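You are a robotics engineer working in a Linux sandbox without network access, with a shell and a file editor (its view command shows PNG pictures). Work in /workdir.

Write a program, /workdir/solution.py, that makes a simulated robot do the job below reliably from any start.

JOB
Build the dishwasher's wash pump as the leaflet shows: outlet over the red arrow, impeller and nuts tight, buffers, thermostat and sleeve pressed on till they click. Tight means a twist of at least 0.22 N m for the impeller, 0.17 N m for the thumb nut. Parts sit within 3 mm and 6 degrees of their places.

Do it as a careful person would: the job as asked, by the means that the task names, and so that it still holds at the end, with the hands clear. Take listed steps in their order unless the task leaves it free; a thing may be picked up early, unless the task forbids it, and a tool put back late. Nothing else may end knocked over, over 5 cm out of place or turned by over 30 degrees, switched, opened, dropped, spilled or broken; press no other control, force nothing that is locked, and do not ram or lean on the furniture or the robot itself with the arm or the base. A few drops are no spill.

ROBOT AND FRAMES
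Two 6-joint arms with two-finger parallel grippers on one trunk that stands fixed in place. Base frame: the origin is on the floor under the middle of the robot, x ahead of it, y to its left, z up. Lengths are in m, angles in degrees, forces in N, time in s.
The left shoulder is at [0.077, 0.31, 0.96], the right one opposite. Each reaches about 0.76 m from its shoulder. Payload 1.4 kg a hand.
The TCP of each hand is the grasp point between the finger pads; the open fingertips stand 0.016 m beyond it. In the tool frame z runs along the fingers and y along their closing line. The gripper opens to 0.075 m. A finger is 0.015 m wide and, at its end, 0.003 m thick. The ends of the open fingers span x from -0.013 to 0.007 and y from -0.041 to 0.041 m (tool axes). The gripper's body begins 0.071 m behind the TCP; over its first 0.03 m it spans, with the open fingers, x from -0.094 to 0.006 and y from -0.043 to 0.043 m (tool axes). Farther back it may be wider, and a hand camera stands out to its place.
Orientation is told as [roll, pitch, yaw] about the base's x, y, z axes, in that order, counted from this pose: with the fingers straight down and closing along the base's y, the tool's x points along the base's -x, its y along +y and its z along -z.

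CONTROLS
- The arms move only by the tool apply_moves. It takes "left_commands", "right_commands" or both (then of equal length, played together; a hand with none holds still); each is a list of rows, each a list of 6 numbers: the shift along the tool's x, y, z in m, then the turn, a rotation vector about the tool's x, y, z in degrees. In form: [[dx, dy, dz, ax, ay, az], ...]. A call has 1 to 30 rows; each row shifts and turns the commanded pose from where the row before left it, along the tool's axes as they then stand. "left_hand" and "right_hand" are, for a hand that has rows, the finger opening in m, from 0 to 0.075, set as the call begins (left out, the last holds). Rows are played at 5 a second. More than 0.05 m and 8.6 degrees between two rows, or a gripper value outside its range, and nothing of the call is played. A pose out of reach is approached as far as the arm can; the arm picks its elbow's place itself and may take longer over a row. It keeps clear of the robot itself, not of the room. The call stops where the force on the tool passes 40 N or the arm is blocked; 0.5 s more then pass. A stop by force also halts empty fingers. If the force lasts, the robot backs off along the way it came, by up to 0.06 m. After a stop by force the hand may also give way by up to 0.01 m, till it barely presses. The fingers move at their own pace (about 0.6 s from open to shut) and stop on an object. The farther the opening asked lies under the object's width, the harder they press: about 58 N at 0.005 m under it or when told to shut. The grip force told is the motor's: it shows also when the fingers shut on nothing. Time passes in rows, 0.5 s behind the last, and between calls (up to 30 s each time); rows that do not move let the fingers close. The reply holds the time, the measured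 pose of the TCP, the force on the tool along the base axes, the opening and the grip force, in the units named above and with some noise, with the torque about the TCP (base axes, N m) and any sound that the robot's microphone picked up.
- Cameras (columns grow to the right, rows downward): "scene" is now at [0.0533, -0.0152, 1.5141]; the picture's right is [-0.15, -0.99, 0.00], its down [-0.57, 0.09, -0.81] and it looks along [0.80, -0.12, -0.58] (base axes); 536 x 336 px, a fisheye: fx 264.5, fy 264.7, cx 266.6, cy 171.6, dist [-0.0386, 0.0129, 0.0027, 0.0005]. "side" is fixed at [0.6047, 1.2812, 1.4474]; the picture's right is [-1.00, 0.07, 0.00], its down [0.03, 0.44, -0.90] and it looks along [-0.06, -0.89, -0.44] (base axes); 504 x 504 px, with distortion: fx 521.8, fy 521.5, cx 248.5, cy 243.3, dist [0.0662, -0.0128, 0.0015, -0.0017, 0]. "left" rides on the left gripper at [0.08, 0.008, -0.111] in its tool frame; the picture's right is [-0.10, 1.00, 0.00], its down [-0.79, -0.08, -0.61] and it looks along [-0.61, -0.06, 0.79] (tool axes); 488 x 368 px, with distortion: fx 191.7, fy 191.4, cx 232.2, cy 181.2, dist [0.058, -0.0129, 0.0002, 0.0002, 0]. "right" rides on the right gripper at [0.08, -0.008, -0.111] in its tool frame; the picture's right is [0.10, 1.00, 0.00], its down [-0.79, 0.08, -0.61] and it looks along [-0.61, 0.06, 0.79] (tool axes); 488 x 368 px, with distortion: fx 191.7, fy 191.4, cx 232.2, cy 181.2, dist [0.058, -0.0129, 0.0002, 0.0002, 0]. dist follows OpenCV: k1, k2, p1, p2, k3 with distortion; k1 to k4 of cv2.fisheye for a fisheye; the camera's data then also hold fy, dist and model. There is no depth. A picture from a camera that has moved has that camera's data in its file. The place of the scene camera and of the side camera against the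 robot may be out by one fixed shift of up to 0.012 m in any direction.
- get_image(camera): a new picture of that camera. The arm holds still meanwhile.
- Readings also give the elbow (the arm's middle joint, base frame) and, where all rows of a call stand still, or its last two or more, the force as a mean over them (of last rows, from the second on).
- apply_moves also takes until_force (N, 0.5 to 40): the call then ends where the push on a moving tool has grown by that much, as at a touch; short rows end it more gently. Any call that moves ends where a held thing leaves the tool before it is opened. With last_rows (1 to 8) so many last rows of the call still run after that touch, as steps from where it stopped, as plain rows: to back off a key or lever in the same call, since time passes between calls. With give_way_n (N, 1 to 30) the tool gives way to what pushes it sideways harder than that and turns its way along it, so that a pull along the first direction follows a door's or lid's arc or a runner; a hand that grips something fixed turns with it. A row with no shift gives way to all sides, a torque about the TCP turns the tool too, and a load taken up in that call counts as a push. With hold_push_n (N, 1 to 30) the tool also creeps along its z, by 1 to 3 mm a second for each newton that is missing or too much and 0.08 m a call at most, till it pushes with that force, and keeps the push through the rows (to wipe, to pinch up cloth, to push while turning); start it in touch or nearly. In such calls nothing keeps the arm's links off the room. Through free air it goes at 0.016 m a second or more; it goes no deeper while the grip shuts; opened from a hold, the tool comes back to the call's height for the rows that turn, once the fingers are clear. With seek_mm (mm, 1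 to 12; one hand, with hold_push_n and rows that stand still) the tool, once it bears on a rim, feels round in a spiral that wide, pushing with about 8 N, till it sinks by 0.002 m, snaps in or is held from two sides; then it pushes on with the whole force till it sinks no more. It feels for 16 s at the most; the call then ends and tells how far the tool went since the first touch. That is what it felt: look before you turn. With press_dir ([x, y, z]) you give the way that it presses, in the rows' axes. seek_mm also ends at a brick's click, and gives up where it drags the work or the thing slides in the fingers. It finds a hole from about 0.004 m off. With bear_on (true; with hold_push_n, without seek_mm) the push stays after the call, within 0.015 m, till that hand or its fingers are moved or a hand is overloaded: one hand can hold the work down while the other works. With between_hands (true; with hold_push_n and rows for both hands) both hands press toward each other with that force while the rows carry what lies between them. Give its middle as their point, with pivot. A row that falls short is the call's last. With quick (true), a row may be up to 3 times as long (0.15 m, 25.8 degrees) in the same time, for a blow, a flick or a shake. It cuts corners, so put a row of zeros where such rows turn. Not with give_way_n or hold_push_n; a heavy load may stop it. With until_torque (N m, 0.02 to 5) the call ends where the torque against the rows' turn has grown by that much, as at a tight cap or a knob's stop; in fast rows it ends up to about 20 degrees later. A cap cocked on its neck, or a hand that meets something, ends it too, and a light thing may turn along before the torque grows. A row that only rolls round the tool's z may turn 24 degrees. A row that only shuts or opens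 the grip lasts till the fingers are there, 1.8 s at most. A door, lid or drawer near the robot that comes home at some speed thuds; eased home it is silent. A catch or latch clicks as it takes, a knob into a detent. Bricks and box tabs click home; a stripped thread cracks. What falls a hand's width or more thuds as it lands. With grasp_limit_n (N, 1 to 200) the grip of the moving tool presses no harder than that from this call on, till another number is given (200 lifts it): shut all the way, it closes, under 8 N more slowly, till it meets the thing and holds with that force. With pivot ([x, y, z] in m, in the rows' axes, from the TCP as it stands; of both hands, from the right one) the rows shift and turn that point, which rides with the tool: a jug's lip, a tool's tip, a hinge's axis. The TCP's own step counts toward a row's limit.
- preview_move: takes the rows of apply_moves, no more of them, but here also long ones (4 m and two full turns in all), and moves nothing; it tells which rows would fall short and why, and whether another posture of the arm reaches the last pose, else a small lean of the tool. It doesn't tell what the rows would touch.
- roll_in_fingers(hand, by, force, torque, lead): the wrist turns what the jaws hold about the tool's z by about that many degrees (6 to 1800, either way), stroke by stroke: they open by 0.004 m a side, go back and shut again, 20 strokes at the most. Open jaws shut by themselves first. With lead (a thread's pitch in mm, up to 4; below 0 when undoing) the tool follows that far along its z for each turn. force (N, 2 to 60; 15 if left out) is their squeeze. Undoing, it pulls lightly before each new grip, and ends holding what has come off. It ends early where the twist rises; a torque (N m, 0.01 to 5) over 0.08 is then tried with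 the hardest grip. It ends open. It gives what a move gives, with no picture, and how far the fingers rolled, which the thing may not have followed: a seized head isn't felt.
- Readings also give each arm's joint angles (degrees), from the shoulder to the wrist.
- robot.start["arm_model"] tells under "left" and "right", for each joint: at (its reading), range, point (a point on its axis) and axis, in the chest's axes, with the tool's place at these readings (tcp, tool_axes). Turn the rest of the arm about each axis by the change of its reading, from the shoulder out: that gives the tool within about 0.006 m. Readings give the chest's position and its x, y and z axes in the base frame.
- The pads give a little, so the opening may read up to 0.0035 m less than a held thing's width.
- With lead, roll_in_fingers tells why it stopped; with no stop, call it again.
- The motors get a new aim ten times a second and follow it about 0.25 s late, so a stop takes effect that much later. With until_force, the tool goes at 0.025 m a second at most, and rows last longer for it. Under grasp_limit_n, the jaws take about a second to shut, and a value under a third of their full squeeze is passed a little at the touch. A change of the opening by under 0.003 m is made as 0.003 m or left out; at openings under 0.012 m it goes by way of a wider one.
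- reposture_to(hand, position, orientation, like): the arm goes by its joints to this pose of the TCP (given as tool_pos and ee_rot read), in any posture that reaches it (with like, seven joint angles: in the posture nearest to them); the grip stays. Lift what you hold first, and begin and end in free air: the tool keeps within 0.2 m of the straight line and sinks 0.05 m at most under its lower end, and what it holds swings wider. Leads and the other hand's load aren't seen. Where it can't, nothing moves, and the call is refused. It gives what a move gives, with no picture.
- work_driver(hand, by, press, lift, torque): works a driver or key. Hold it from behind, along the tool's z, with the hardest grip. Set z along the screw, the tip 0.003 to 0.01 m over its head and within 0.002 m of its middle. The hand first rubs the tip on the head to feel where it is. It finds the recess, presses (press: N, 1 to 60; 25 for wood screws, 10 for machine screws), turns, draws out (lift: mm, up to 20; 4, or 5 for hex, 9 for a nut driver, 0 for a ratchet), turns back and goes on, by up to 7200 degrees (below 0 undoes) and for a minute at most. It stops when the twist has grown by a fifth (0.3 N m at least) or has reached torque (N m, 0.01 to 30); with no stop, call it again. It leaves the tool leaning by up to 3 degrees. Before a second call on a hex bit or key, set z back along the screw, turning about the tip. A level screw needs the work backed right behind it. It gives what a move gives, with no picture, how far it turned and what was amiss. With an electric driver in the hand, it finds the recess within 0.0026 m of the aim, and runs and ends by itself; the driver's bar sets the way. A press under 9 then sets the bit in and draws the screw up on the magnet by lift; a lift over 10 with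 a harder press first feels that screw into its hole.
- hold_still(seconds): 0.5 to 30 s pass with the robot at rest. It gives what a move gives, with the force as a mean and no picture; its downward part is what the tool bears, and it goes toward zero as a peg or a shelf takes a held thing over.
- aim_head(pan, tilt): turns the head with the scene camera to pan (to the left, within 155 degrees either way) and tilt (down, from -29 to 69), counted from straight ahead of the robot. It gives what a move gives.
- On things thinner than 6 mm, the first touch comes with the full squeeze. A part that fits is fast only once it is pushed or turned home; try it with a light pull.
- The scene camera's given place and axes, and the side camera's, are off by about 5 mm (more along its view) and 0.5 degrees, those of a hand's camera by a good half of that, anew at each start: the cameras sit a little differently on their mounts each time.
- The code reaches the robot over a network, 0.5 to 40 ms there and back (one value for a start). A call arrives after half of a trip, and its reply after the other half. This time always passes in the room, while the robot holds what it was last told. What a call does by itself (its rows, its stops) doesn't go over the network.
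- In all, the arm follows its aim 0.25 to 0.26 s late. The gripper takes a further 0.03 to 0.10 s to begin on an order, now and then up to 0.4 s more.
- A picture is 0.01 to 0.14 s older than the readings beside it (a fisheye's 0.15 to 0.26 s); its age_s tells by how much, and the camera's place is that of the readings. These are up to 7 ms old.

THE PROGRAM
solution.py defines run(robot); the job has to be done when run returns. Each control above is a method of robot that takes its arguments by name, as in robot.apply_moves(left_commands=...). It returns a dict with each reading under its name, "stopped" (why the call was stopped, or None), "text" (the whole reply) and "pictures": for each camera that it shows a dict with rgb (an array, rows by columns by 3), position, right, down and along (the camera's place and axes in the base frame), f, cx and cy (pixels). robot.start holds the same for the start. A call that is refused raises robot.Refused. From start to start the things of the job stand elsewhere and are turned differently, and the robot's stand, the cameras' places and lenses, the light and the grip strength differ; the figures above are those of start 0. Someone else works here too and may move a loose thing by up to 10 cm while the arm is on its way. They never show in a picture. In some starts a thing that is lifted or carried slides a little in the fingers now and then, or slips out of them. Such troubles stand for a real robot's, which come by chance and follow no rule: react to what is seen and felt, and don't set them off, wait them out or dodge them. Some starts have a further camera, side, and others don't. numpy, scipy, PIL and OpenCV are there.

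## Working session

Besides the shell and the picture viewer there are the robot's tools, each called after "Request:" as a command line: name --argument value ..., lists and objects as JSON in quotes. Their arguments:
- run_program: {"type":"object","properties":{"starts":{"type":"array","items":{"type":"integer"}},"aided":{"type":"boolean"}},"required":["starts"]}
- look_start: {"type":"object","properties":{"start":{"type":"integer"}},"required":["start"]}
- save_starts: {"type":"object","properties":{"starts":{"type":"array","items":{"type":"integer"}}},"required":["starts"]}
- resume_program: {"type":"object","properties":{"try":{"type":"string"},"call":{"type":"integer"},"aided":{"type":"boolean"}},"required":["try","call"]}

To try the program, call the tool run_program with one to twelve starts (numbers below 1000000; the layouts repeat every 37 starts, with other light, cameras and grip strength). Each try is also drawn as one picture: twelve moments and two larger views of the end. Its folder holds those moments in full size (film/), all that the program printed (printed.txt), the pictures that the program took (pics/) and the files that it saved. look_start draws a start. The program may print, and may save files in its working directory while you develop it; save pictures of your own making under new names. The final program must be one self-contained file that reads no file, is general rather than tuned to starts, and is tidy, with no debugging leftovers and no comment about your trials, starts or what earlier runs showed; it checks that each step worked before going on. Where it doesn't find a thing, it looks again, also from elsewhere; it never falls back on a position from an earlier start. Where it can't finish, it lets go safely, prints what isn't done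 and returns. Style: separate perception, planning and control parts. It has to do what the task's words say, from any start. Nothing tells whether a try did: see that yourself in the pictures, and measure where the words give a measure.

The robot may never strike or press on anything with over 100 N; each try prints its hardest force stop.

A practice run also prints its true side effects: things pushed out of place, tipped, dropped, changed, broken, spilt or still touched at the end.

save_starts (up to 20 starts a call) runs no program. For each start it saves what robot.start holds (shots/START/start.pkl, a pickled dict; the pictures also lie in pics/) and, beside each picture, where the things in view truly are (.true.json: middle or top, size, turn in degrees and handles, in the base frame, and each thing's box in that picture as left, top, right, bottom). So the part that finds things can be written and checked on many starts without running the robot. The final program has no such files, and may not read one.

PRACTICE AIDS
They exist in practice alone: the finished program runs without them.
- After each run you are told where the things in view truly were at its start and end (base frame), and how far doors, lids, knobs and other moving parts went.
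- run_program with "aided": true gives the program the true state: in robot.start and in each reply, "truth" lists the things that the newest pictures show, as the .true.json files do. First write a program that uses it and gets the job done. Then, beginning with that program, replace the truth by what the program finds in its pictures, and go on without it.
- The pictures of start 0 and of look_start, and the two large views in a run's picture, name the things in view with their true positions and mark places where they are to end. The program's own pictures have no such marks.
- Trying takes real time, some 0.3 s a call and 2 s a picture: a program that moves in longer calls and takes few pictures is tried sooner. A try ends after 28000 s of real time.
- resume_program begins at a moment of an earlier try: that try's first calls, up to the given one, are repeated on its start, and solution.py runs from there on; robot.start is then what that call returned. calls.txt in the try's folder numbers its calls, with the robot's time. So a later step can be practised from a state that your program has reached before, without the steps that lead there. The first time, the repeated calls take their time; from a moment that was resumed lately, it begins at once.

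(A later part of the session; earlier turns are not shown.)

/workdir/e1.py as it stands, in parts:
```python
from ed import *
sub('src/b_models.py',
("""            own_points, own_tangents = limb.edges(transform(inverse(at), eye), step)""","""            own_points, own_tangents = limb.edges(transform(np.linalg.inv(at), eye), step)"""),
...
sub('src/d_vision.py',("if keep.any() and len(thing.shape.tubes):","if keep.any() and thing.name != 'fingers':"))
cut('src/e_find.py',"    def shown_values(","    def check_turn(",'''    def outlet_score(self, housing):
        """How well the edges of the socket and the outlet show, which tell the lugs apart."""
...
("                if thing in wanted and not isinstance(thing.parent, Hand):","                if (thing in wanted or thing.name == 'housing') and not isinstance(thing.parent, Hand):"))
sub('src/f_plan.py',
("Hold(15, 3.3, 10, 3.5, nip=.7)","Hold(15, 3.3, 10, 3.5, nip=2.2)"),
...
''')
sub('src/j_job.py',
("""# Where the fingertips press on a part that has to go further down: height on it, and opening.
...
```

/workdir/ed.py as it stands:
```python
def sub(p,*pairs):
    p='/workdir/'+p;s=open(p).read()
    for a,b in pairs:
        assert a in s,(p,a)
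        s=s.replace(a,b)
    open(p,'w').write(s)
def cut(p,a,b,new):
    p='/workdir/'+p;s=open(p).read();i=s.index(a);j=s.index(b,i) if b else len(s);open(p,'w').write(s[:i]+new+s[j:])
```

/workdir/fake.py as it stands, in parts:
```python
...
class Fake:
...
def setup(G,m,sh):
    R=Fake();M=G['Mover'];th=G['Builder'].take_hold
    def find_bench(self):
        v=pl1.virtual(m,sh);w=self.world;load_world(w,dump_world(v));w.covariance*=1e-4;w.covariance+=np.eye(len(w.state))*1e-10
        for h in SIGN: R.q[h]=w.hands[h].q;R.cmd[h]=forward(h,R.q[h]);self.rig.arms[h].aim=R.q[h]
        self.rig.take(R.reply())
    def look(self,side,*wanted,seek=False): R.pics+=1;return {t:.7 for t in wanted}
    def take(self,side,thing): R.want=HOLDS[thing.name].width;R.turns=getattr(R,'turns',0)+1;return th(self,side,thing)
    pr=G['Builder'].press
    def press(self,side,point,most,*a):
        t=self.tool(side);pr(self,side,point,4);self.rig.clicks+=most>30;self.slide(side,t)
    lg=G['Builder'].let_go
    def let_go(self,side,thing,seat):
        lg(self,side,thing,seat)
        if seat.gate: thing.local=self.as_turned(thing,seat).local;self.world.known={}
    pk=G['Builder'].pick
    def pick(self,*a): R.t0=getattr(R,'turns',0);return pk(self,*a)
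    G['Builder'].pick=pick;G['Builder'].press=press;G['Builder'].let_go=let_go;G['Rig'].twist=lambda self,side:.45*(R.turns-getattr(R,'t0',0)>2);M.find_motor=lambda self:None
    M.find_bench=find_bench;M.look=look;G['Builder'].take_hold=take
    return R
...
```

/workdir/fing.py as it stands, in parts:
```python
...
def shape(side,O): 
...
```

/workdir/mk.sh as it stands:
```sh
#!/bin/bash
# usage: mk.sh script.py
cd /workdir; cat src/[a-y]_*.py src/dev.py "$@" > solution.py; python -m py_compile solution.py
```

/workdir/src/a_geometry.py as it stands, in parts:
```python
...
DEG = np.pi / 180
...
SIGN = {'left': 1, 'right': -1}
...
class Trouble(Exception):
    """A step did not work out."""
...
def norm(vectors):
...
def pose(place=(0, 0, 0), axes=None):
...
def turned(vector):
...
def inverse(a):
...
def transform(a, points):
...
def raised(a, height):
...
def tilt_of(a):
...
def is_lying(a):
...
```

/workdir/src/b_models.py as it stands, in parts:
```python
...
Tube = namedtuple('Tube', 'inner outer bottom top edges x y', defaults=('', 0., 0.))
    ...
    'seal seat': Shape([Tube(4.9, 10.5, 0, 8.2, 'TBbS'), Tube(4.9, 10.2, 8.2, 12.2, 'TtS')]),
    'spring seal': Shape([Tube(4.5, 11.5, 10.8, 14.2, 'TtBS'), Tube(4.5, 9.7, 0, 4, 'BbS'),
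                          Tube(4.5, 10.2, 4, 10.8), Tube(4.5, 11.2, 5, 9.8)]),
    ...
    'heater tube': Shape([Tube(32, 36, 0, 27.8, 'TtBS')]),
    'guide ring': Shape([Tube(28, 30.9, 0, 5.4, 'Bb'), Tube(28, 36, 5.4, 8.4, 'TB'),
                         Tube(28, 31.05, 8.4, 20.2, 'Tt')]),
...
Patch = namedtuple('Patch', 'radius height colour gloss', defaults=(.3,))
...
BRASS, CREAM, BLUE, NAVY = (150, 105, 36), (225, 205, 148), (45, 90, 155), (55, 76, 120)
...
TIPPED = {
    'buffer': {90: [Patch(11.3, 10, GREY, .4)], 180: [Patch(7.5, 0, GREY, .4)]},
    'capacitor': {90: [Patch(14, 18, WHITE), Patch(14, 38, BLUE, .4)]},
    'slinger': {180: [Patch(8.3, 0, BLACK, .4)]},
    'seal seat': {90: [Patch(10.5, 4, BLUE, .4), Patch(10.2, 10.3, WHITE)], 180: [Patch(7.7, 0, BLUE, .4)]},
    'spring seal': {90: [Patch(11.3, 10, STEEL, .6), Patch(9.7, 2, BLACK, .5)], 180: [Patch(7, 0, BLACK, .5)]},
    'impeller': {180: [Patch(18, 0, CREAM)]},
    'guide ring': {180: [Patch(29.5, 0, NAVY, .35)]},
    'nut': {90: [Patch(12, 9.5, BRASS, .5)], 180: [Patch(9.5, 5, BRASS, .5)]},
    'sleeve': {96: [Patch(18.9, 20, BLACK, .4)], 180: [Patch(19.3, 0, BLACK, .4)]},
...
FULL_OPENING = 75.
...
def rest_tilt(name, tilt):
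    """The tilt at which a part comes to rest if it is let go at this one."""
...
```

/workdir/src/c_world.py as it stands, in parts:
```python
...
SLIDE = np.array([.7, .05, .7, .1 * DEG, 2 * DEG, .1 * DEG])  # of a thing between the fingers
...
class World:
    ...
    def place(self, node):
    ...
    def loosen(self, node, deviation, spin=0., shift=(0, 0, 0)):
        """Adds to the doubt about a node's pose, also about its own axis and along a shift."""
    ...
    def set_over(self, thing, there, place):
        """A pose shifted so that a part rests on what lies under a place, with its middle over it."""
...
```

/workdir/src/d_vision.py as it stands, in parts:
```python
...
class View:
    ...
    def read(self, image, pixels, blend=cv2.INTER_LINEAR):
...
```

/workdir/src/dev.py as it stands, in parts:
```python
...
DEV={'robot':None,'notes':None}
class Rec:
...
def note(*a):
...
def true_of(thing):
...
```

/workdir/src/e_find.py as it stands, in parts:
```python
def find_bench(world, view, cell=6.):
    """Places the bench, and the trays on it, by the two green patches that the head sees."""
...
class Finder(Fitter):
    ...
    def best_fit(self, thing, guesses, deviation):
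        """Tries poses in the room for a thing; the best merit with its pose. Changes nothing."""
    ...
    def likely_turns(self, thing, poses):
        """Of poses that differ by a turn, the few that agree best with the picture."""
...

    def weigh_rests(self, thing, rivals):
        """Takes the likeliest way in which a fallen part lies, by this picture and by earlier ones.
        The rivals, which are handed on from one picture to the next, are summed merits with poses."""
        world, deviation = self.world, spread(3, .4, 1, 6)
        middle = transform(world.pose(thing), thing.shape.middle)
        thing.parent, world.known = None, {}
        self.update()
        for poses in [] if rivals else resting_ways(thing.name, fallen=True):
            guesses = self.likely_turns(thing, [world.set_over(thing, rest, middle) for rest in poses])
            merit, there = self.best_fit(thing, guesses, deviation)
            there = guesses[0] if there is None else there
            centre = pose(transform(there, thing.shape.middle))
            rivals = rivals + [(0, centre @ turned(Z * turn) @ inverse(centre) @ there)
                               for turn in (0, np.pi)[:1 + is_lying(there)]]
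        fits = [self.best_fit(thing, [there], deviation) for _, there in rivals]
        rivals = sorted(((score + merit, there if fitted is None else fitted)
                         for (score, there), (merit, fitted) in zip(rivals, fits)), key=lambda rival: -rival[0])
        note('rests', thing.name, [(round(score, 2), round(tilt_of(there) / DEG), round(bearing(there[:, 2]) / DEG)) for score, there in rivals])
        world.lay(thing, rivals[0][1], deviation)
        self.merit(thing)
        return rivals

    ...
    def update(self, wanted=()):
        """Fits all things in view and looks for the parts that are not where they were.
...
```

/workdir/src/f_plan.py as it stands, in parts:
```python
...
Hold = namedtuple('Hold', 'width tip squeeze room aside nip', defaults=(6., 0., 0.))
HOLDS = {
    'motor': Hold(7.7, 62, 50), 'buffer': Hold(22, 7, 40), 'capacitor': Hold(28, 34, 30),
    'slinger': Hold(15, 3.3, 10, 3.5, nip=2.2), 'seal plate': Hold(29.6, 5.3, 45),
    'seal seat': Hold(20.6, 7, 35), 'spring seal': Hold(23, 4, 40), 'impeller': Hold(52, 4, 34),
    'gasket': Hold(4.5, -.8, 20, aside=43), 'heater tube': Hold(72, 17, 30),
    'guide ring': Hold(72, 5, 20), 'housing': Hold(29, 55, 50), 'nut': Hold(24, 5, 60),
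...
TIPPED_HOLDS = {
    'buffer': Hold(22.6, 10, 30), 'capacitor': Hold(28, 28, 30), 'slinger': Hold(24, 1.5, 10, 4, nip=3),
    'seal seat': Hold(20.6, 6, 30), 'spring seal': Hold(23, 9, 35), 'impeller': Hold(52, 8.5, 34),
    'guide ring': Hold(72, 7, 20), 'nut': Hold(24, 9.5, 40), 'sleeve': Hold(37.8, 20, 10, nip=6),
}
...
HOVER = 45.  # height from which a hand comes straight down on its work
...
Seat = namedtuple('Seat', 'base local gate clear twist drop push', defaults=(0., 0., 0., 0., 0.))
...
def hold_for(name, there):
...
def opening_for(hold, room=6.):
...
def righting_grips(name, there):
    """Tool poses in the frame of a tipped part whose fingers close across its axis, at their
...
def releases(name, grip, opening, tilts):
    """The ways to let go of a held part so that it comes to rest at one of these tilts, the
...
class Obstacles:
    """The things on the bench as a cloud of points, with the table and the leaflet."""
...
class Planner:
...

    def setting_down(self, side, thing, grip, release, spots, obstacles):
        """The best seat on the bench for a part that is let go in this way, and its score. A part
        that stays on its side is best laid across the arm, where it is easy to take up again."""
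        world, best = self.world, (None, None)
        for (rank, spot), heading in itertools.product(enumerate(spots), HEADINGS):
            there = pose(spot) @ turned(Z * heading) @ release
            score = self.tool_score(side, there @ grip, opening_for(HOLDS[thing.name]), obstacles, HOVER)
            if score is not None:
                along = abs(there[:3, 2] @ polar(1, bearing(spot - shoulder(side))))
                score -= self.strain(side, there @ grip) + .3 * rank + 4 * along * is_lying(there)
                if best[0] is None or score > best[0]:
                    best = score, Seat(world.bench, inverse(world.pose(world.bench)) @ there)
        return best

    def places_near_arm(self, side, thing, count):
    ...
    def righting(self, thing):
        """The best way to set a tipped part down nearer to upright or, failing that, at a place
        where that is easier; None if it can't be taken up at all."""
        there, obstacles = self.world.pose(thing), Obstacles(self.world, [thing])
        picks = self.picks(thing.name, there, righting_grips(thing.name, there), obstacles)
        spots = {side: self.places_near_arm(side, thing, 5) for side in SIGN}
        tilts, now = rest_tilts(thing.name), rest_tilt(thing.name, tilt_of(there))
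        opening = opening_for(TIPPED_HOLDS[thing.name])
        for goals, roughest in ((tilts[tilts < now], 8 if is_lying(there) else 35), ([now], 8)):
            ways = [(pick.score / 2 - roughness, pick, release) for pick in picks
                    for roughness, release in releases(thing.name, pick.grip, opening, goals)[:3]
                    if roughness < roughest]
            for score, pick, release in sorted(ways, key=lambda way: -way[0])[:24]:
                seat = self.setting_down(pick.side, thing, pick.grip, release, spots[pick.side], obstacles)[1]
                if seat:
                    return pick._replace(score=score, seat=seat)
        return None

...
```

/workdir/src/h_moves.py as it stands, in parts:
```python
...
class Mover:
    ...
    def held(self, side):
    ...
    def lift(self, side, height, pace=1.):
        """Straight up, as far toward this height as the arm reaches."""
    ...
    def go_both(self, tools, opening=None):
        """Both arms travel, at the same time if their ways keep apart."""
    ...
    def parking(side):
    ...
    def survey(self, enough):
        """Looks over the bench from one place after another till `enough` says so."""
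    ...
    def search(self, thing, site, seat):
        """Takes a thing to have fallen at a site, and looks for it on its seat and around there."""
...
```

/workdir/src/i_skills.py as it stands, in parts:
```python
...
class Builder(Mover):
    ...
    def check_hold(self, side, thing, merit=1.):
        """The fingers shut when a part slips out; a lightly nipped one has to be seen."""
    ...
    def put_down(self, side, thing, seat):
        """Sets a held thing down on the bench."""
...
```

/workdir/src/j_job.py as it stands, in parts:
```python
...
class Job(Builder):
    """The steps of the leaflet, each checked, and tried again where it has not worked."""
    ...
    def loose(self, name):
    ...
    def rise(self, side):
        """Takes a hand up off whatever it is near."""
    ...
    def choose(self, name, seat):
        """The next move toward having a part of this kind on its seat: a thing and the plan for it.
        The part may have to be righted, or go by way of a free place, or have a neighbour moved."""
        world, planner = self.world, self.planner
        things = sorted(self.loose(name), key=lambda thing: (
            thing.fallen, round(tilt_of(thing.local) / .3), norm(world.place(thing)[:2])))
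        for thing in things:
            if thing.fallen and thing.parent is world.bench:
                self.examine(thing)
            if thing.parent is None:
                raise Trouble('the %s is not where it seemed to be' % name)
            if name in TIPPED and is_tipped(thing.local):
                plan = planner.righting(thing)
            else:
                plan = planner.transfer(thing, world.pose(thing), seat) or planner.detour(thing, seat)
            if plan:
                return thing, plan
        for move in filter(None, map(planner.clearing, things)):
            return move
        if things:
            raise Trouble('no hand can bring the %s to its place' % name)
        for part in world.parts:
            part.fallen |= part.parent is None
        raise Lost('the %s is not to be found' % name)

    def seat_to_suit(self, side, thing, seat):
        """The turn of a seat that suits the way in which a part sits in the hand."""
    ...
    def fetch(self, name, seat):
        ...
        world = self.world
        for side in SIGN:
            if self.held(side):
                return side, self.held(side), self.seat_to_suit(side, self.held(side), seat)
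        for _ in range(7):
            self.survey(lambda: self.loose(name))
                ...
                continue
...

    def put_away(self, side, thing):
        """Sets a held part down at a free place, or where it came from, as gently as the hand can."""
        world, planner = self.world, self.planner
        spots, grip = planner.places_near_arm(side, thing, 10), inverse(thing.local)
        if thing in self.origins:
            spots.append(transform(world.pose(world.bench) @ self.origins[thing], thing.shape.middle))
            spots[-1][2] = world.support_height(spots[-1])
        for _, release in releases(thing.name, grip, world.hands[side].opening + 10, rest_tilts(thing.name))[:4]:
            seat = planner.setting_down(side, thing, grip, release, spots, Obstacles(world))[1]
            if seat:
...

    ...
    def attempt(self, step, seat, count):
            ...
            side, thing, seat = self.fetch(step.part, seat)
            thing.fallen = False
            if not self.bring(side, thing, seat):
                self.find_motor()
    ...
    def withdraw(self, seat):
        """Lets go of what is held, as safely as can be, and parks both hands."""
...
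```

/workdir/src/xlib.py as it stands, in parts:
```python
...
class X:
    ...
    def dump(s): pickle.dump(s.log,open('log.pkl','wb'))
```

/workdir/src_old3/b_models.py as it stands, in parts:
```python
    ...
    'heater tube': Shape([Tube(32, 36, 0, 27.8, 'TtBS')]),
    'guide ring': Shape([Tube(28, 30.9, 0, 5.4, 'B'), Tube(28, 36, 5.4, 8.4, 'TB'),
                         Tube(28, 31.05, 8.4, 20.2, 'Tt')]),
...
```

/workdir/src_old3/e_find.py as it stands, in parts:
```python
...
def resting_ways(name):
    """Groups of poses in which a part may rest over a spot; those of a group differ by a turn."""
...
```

```bash
cd /workdir && cat > /tmp/e3.py <<'E'
exec(open('/workdir/ed.py').read())
sub('src/f_plan.py',
("def setting_down(self, side, thing, grip, release, spots, obstacles):","def setting_down(self, side, grip, opening, release, spots, obstacles):"),
("there @ grip, opening_for(HOLDS[thing.name]), obstacles, HOVER)","there @ grip, opening, obstacles, HOVER)"),
("self.setting_down(pick.side, thing, pick.grip, release,","self.setting_down(pick.side, pick.grip, opening, release,"))
sub('src/j_job.py',
("        spots, grip = planner.places_near_arm(side, thing, 10), inverse(thing.local)\n","        spots, grip = planner.places_near_arm(side, thing, 10), inverse(thing.local)\n        opening = min(world.hands[side].opening + 10, FULL_OPENING)\n"),
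("grip, world.hands[side].opening + 10, rest","grip, opening, rest"),
("planner.setting_down(side, thing, grip, release,","planner.setting_down(side, grip, opening, release,"),
("            thing.fallen = False\n",""),
("            if thing.fallen and thing.parent is world.bench:","            if thing.fallen and name in TIPPED and thing.parent is world.bench:"),
('''            if self.held(side):
                return side, self.held(side), self.seat_to_suit(side, self.held(side), seat)
''','''            thing = self.held(side)
            if thing and thing.name == name:
                return side, thing, self.seat_to_suit(side, thing, seat)
            if thing:
                self.put_away(side, thing)
'''))
sub('src/e_find.py',
('''        middle = transform(world.pose(thing), thing.shape.middle)
        thing.parent, world.known = None, {}
        self.update()
        for poses in [] if rivals else resting_ways(thing.name, fallen=True):
            guesses = self.likely_turns(thing, [world.set_over(thing, rest, middle) for rest in poses])
            merit, there = self.best_fit(thing, guesses, deviation)
            there = guesses[0] if there is None else there
            centre = pose(transform(there, thing.shape.middle))
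            rivals = rivals + [(0, centre @ turned(Z * turn) @ inverse(centre) @ there)
                               for turn in (0, np.pi)[:1 + is_lying(there)]]
        fits''','''        present, thing.parent, world.known = world.pose(thing), None, {}
        self.update()
        rivals = rivals or [(0, there) for there in self.ways_to_lie(thing, present, deviation)]
        fits'''),
('''    def weigh_rests(self''','''    def ways_to_lie(self, thing, present, deviation):
        """One pose for each way in which a fallen part may lie at its present place."""
        middle = transform(present, thing.shape.middle)
        if abs(rest_tilt(thing.name, tilt_of(present)) - tilt_of(present)) > 10 * DEG:
            yield present
        for poses in resting_ways(thing.name, fallen=True):
            guesses = self.likely_turns(thing, [self.world.set_over(thing, rest, middle) for rest in poses])
            there = self.best_fit(thing, guesses, deviation)[1]
            if there is not None:
                yield there
                if is_lying(there):
                    centre = pose(transform(there, thing.shape.middle))
                    yield centre @ turned(Z * np.pi) @ inverse(centre) @ there

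    def weigh_rests(self'''),
('''        rivals = rivals or [(0, there) for there in self.ways_to_lie(thing, present, deviation)]
''','''        rivals = rivals or [(0, there) for there in self.ways_to_lie(thing, present, deviation)] or [(0, present)]
'''))
E
python /tmp/e3.py && cat > x8.py <<'E'
import json
_hold_for=hold_for
def tip(job,thing,goal,drop=0):
    global hold_for
    w,P=job.world,job.planner;there=w.pose(thing);ob=Obstacles(w,[thing]);hold_for=lambda n,t:TIPPED_HOLDS[n]
    try:
        picks=P.picks(thing.name,there,righting_grips(thing.name,there),ob);op=opening_for(TIPPED_HOLDS[thing.name])
        ways=sorted([(p.score/2-r,k,p,rel) for k,p in enumerate(picks) for r,rel in releases(thing.name,p.grip,op,[goal*DEG])[:1]],key=lambda x:-x[0])
        for sc,_,p,rel in ways[:30]:
            seat=P.setting_down(p.side,p.grip,op,raised(rel,drop),P.places_near_arm(p.side,thing,5),ob)[1]
            if seat: break
        else: raise Trouble('no tipping plan')
        note('TIP',thing.name,goal,drop,p.side,sc,'release tilt',tilt_of(seat.local)/DEG)
        if not job.pick(p.side,thing,p.grip): raise Trouble('tip pick')
    finally: hold_for=_hold_for
    job.lift(p.side,35);job.put_down(p.side,thing,seat)
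def right(job,name,seat):
    w=job.world
    for _ in range(6):
        job.survey(lambda: job.loose(name))
        thing,plan=job.choose(name,seat)
        if plan.seat.base is not w.bench: note('UPRIGHT',name,true_of(thing));return
        note('RIGHT',thing.name,plan.side,plan.score,'from',tilt_of(thing.local)/DEG,'to',tilt_of(plan.seat.local)/DEG)
        if not job.pick(plan.side,thing,plan.grip):
            job.rise(plan.side);job.look(plan.side,thing,seek=True);continue
        job.lift(plan.side,35);job.check_hold(plan.side,thing);w.loosen(thing,SLIDE);job.look(plan.side,thing)
        job.put_down(plan.side,thing,plan.seat)
def run(robot):
    robot=Rec(robot);job=Job(robot);w=DEV['world']=job.world;s=int(os.getcwd().split('start')[-1])
    todo=json.load(open('/workdir/todo.json'))[str(s)];seat=Seat(w.motor,pose((0,0,100)),10,10)
    try:
        job.find_bench();job.survey(lambda: all(p.parent is not None for p in w.parts))
        for name,moves in todo:
            note('STEP',name,moves,time.time()-robot.t,time.process_time())
            try:
                thing=min(job.loose(name),key=lambda t:norm(w.place(t)[:2]));job.fitted=[t for t in w.parts if t.name==name and t is not thing]
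                for goal,drop in moves:
                    tip(job,thing,goal,drop)
                    if thing.parent is None or drop: break
                site=w.place(thing) if thing.parent else transform(w.pose(w.bench),thing.local[:3,3])
                job.search(thing,site,seat)
                right(job,name,seat)
            except Trouble as e:
                note('FAILED',name,e);job.withdraw(seat)
        job.go_both({side:job.parking(side) for side in SIGN})
    except Exception: note(traceback.format_exc())
    note('END',time.time()-robot.t,time.process_time())
E
python - <<'E'
import json
json.dump({'999':[['nut',[[90,0],[180,0]]],['capacitor',[[90,0]]],['slinger',[[180,0]]],['sleeve',[[96,0],[180,0]]],['seal seat',[[90,0],[180,0]]],['impeller',[[180,0]]],['guide ring',[[180,0]]],['buffer',[[90,0],[180,0]]]]},open('/workdir/todo.json','w'))
E
python - <<'E'
s=open('/workdir/fake.py').read()
s=s.replace("R.want=HOLDS[thing.name].width;","h=lib.hold_for(thing.name,self.world.pose(thing));R.want=h.width;")
s=s.replace("    M.find_bench=find_bench;","    M.search=lambda self,*a:None;M.examine=lambda self,t:None\n    M.find_bench=find_bench;")
open('/workdir/fake.py','w').write(s)
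E
export OMP_NUM_THREADS=1 OPENBLAS_NUM_THREADS=1; time python fake.py x8.py "(420,20)"; grep -E "STEP|TIP|RIGHT|FAIL|Error|File|END|astray" tmp/start999/notes.txt | cut -c1-150
```

```text
549.4999999999987 115
   0    0.0 STEP nut [[90, 0], [180, 0]] 0.04 0.46
   0    0.0 TIP nut 90 0 right 2.71 release tilt 82.00
  14   21.4 TIP nut 180 0 right -0.75 release tilt 156.00
  28   40.8 RIGHT nut right 2.17 from 180.00 to 98.00
  42   63.0 RIGHT nut right -0.83 from 90.00 to 24.00
  56   82.6 UPRIGHT nut 
  56   82.6 STEP capacitor [[90, 0]] 6.16 6.42
  56   82.6 TIP capacitor 90 0 right 2.54 release tilt 84.00
  70  103.6 RIGHT capacitor right 3.49 from 90.00 to 2.00
  85  123.5 UPRIGHT capacitor 
  85  123.5 STEP slinger [[180, 0]] 10.08 10.27
  85  123.5 TIP slinger 180 0 left -25.33 release tilt 102.00
  99  145.1 RIGHT slinger left -24.50 from 180.00 to 78.00
 113  169.3 UPRIGHT slinger 
 113  169.3 STEP sleeve [[96, 0], [180, 0]] 15.36 15.40
 113  169.3 TIP sleeve 96 0 right 1.59 release tilt 87.00
 127  191.1 TIP sleeve 180 0 right 1.73 release tilt 176.00
 141  212.5 RIGHT sleeve right 4.15 from 180.00 to 95.00
 155  233.5 RIGHT sleeve right -1.23 from 96.00 to 24.00
 169  254.3 UPRIGHT sleeve 
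 169  254.3 STEP seal seat [[90, 0], [180, 0]] 21.82 21.69
 169  254.3 TIP seal seat 90 0 left 2.26 release tilt 82.00
 185  282.1 TIP seal seat 180 0 left 0.64 release tilt 162.00
 199  302.3 RIGHT seal seat left 1.44 from 180.00 to 99.00
 213  320.5 RIGHT seal seat left 0.81 from 90.00 to 18.00
 227  343.7 UPRIGHT seal seat 
 227  343.7 STEP impeller [[180, 0]] 28.59 28.32
 227  343.7 TIP impeller 180 0 right -20.01 release tilt 102.00
 244  375.2 RIGHT impeller right -20.26 from 180.00 to 78.00
 258  398.6 UPRIGHT impeller 
 258  398.6 STEP guide ring [[180, 0]] 33.64 33.33
 258  398.6 TIP guide ring 180 0 left -16.49 release tilt 102.00
 274  420.8 RIGHT guide ring left -16.42 from 180.00 to 78.00
 290  446.4 UPRIGHT guide ring 
 290  446.4 STEP buffer [[90, 0], [180, 0]] 38.72 38.34
 290  446.4 TIP buffer 90 0 right 1.83 release tilt 82.00
 304  465.4 TIP buffer 180 0 right -8.99 release tilt 147.00
 318  483.4 RIGHT buffer right 2.07 from 180.00 to 98.00
 332  506.4 RIGHT buffer right 4.95 from 90.00 to 89.00
 346  523.6 RIGHT buffer right 2.26 from 90.00 to 8.00
 360  544.2 UPRIGHT buffer 
 361  549.5 END 46.83 46.34
real	0m47.500s
user	0m46.278s
sys	0m0.131s
```

```bash
cd /workdir && cat > /tmp/e4.py <<'E'
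exec(open('/workdir/ed.py').read())
sub('src/b_models.py',("    'impeller': {180: [Patch(18, 0, CREAM)]},\n    'guide ring': {180: [Patch(29.5, 0, NAVY, .35)]},\n","    'impeller': {90: [Patch(26, 2, CREAM, .5), Patch(26, 15.5, CREAM, .5)], 180: [Patch(18, 0, CREAM)]},\n"),
("Tube(28, 30.9, 0, 5.4, 'Bb')","Tube(28, 30.9, 0, 5.4, 'B')"))
sub('src/f_plan.py',("    'guide ring': Hold(72, 7, 20), 'nut': Hold(24, 9.5, 40)","    'nut': Hold(24, 9.5, 40)"))
import json
U=[[90,0],[180,0]];L=[[90,0]];D=[[90,70]]
json.dump({'15':[['nut',U],['slinger',[[180,0]]]],'9':[['seal seat',U],['capacitor',D]],'3':[['spring seal',U],['nut',D]],'0':[['buffer',U],['seal seat',D]],
'4':[['sleeve',[[96,0],[180,0]]],['spring seal',D]],'7':[['impeller',U],['buffer',D]],'11':[['nut',U],['sleeve',[[96,70]]]],'2':[['seal seat',U],['slinger',[[180,0]]]],
'35':[['spring seal',U],['capacitor',L]],'20':[['buffer',U],['nut',L]],'12':[['sleeve',[[96,0],[180,0]]],['seal seat',L]],'29':[['slinger',[[180,0]]],['spring seal',L],['buffer',L]]},open('/workdir/todo.json','w'))
E
python /tmp/e4.py && ./mk.sh x8.py
```

```text
(no output)
```

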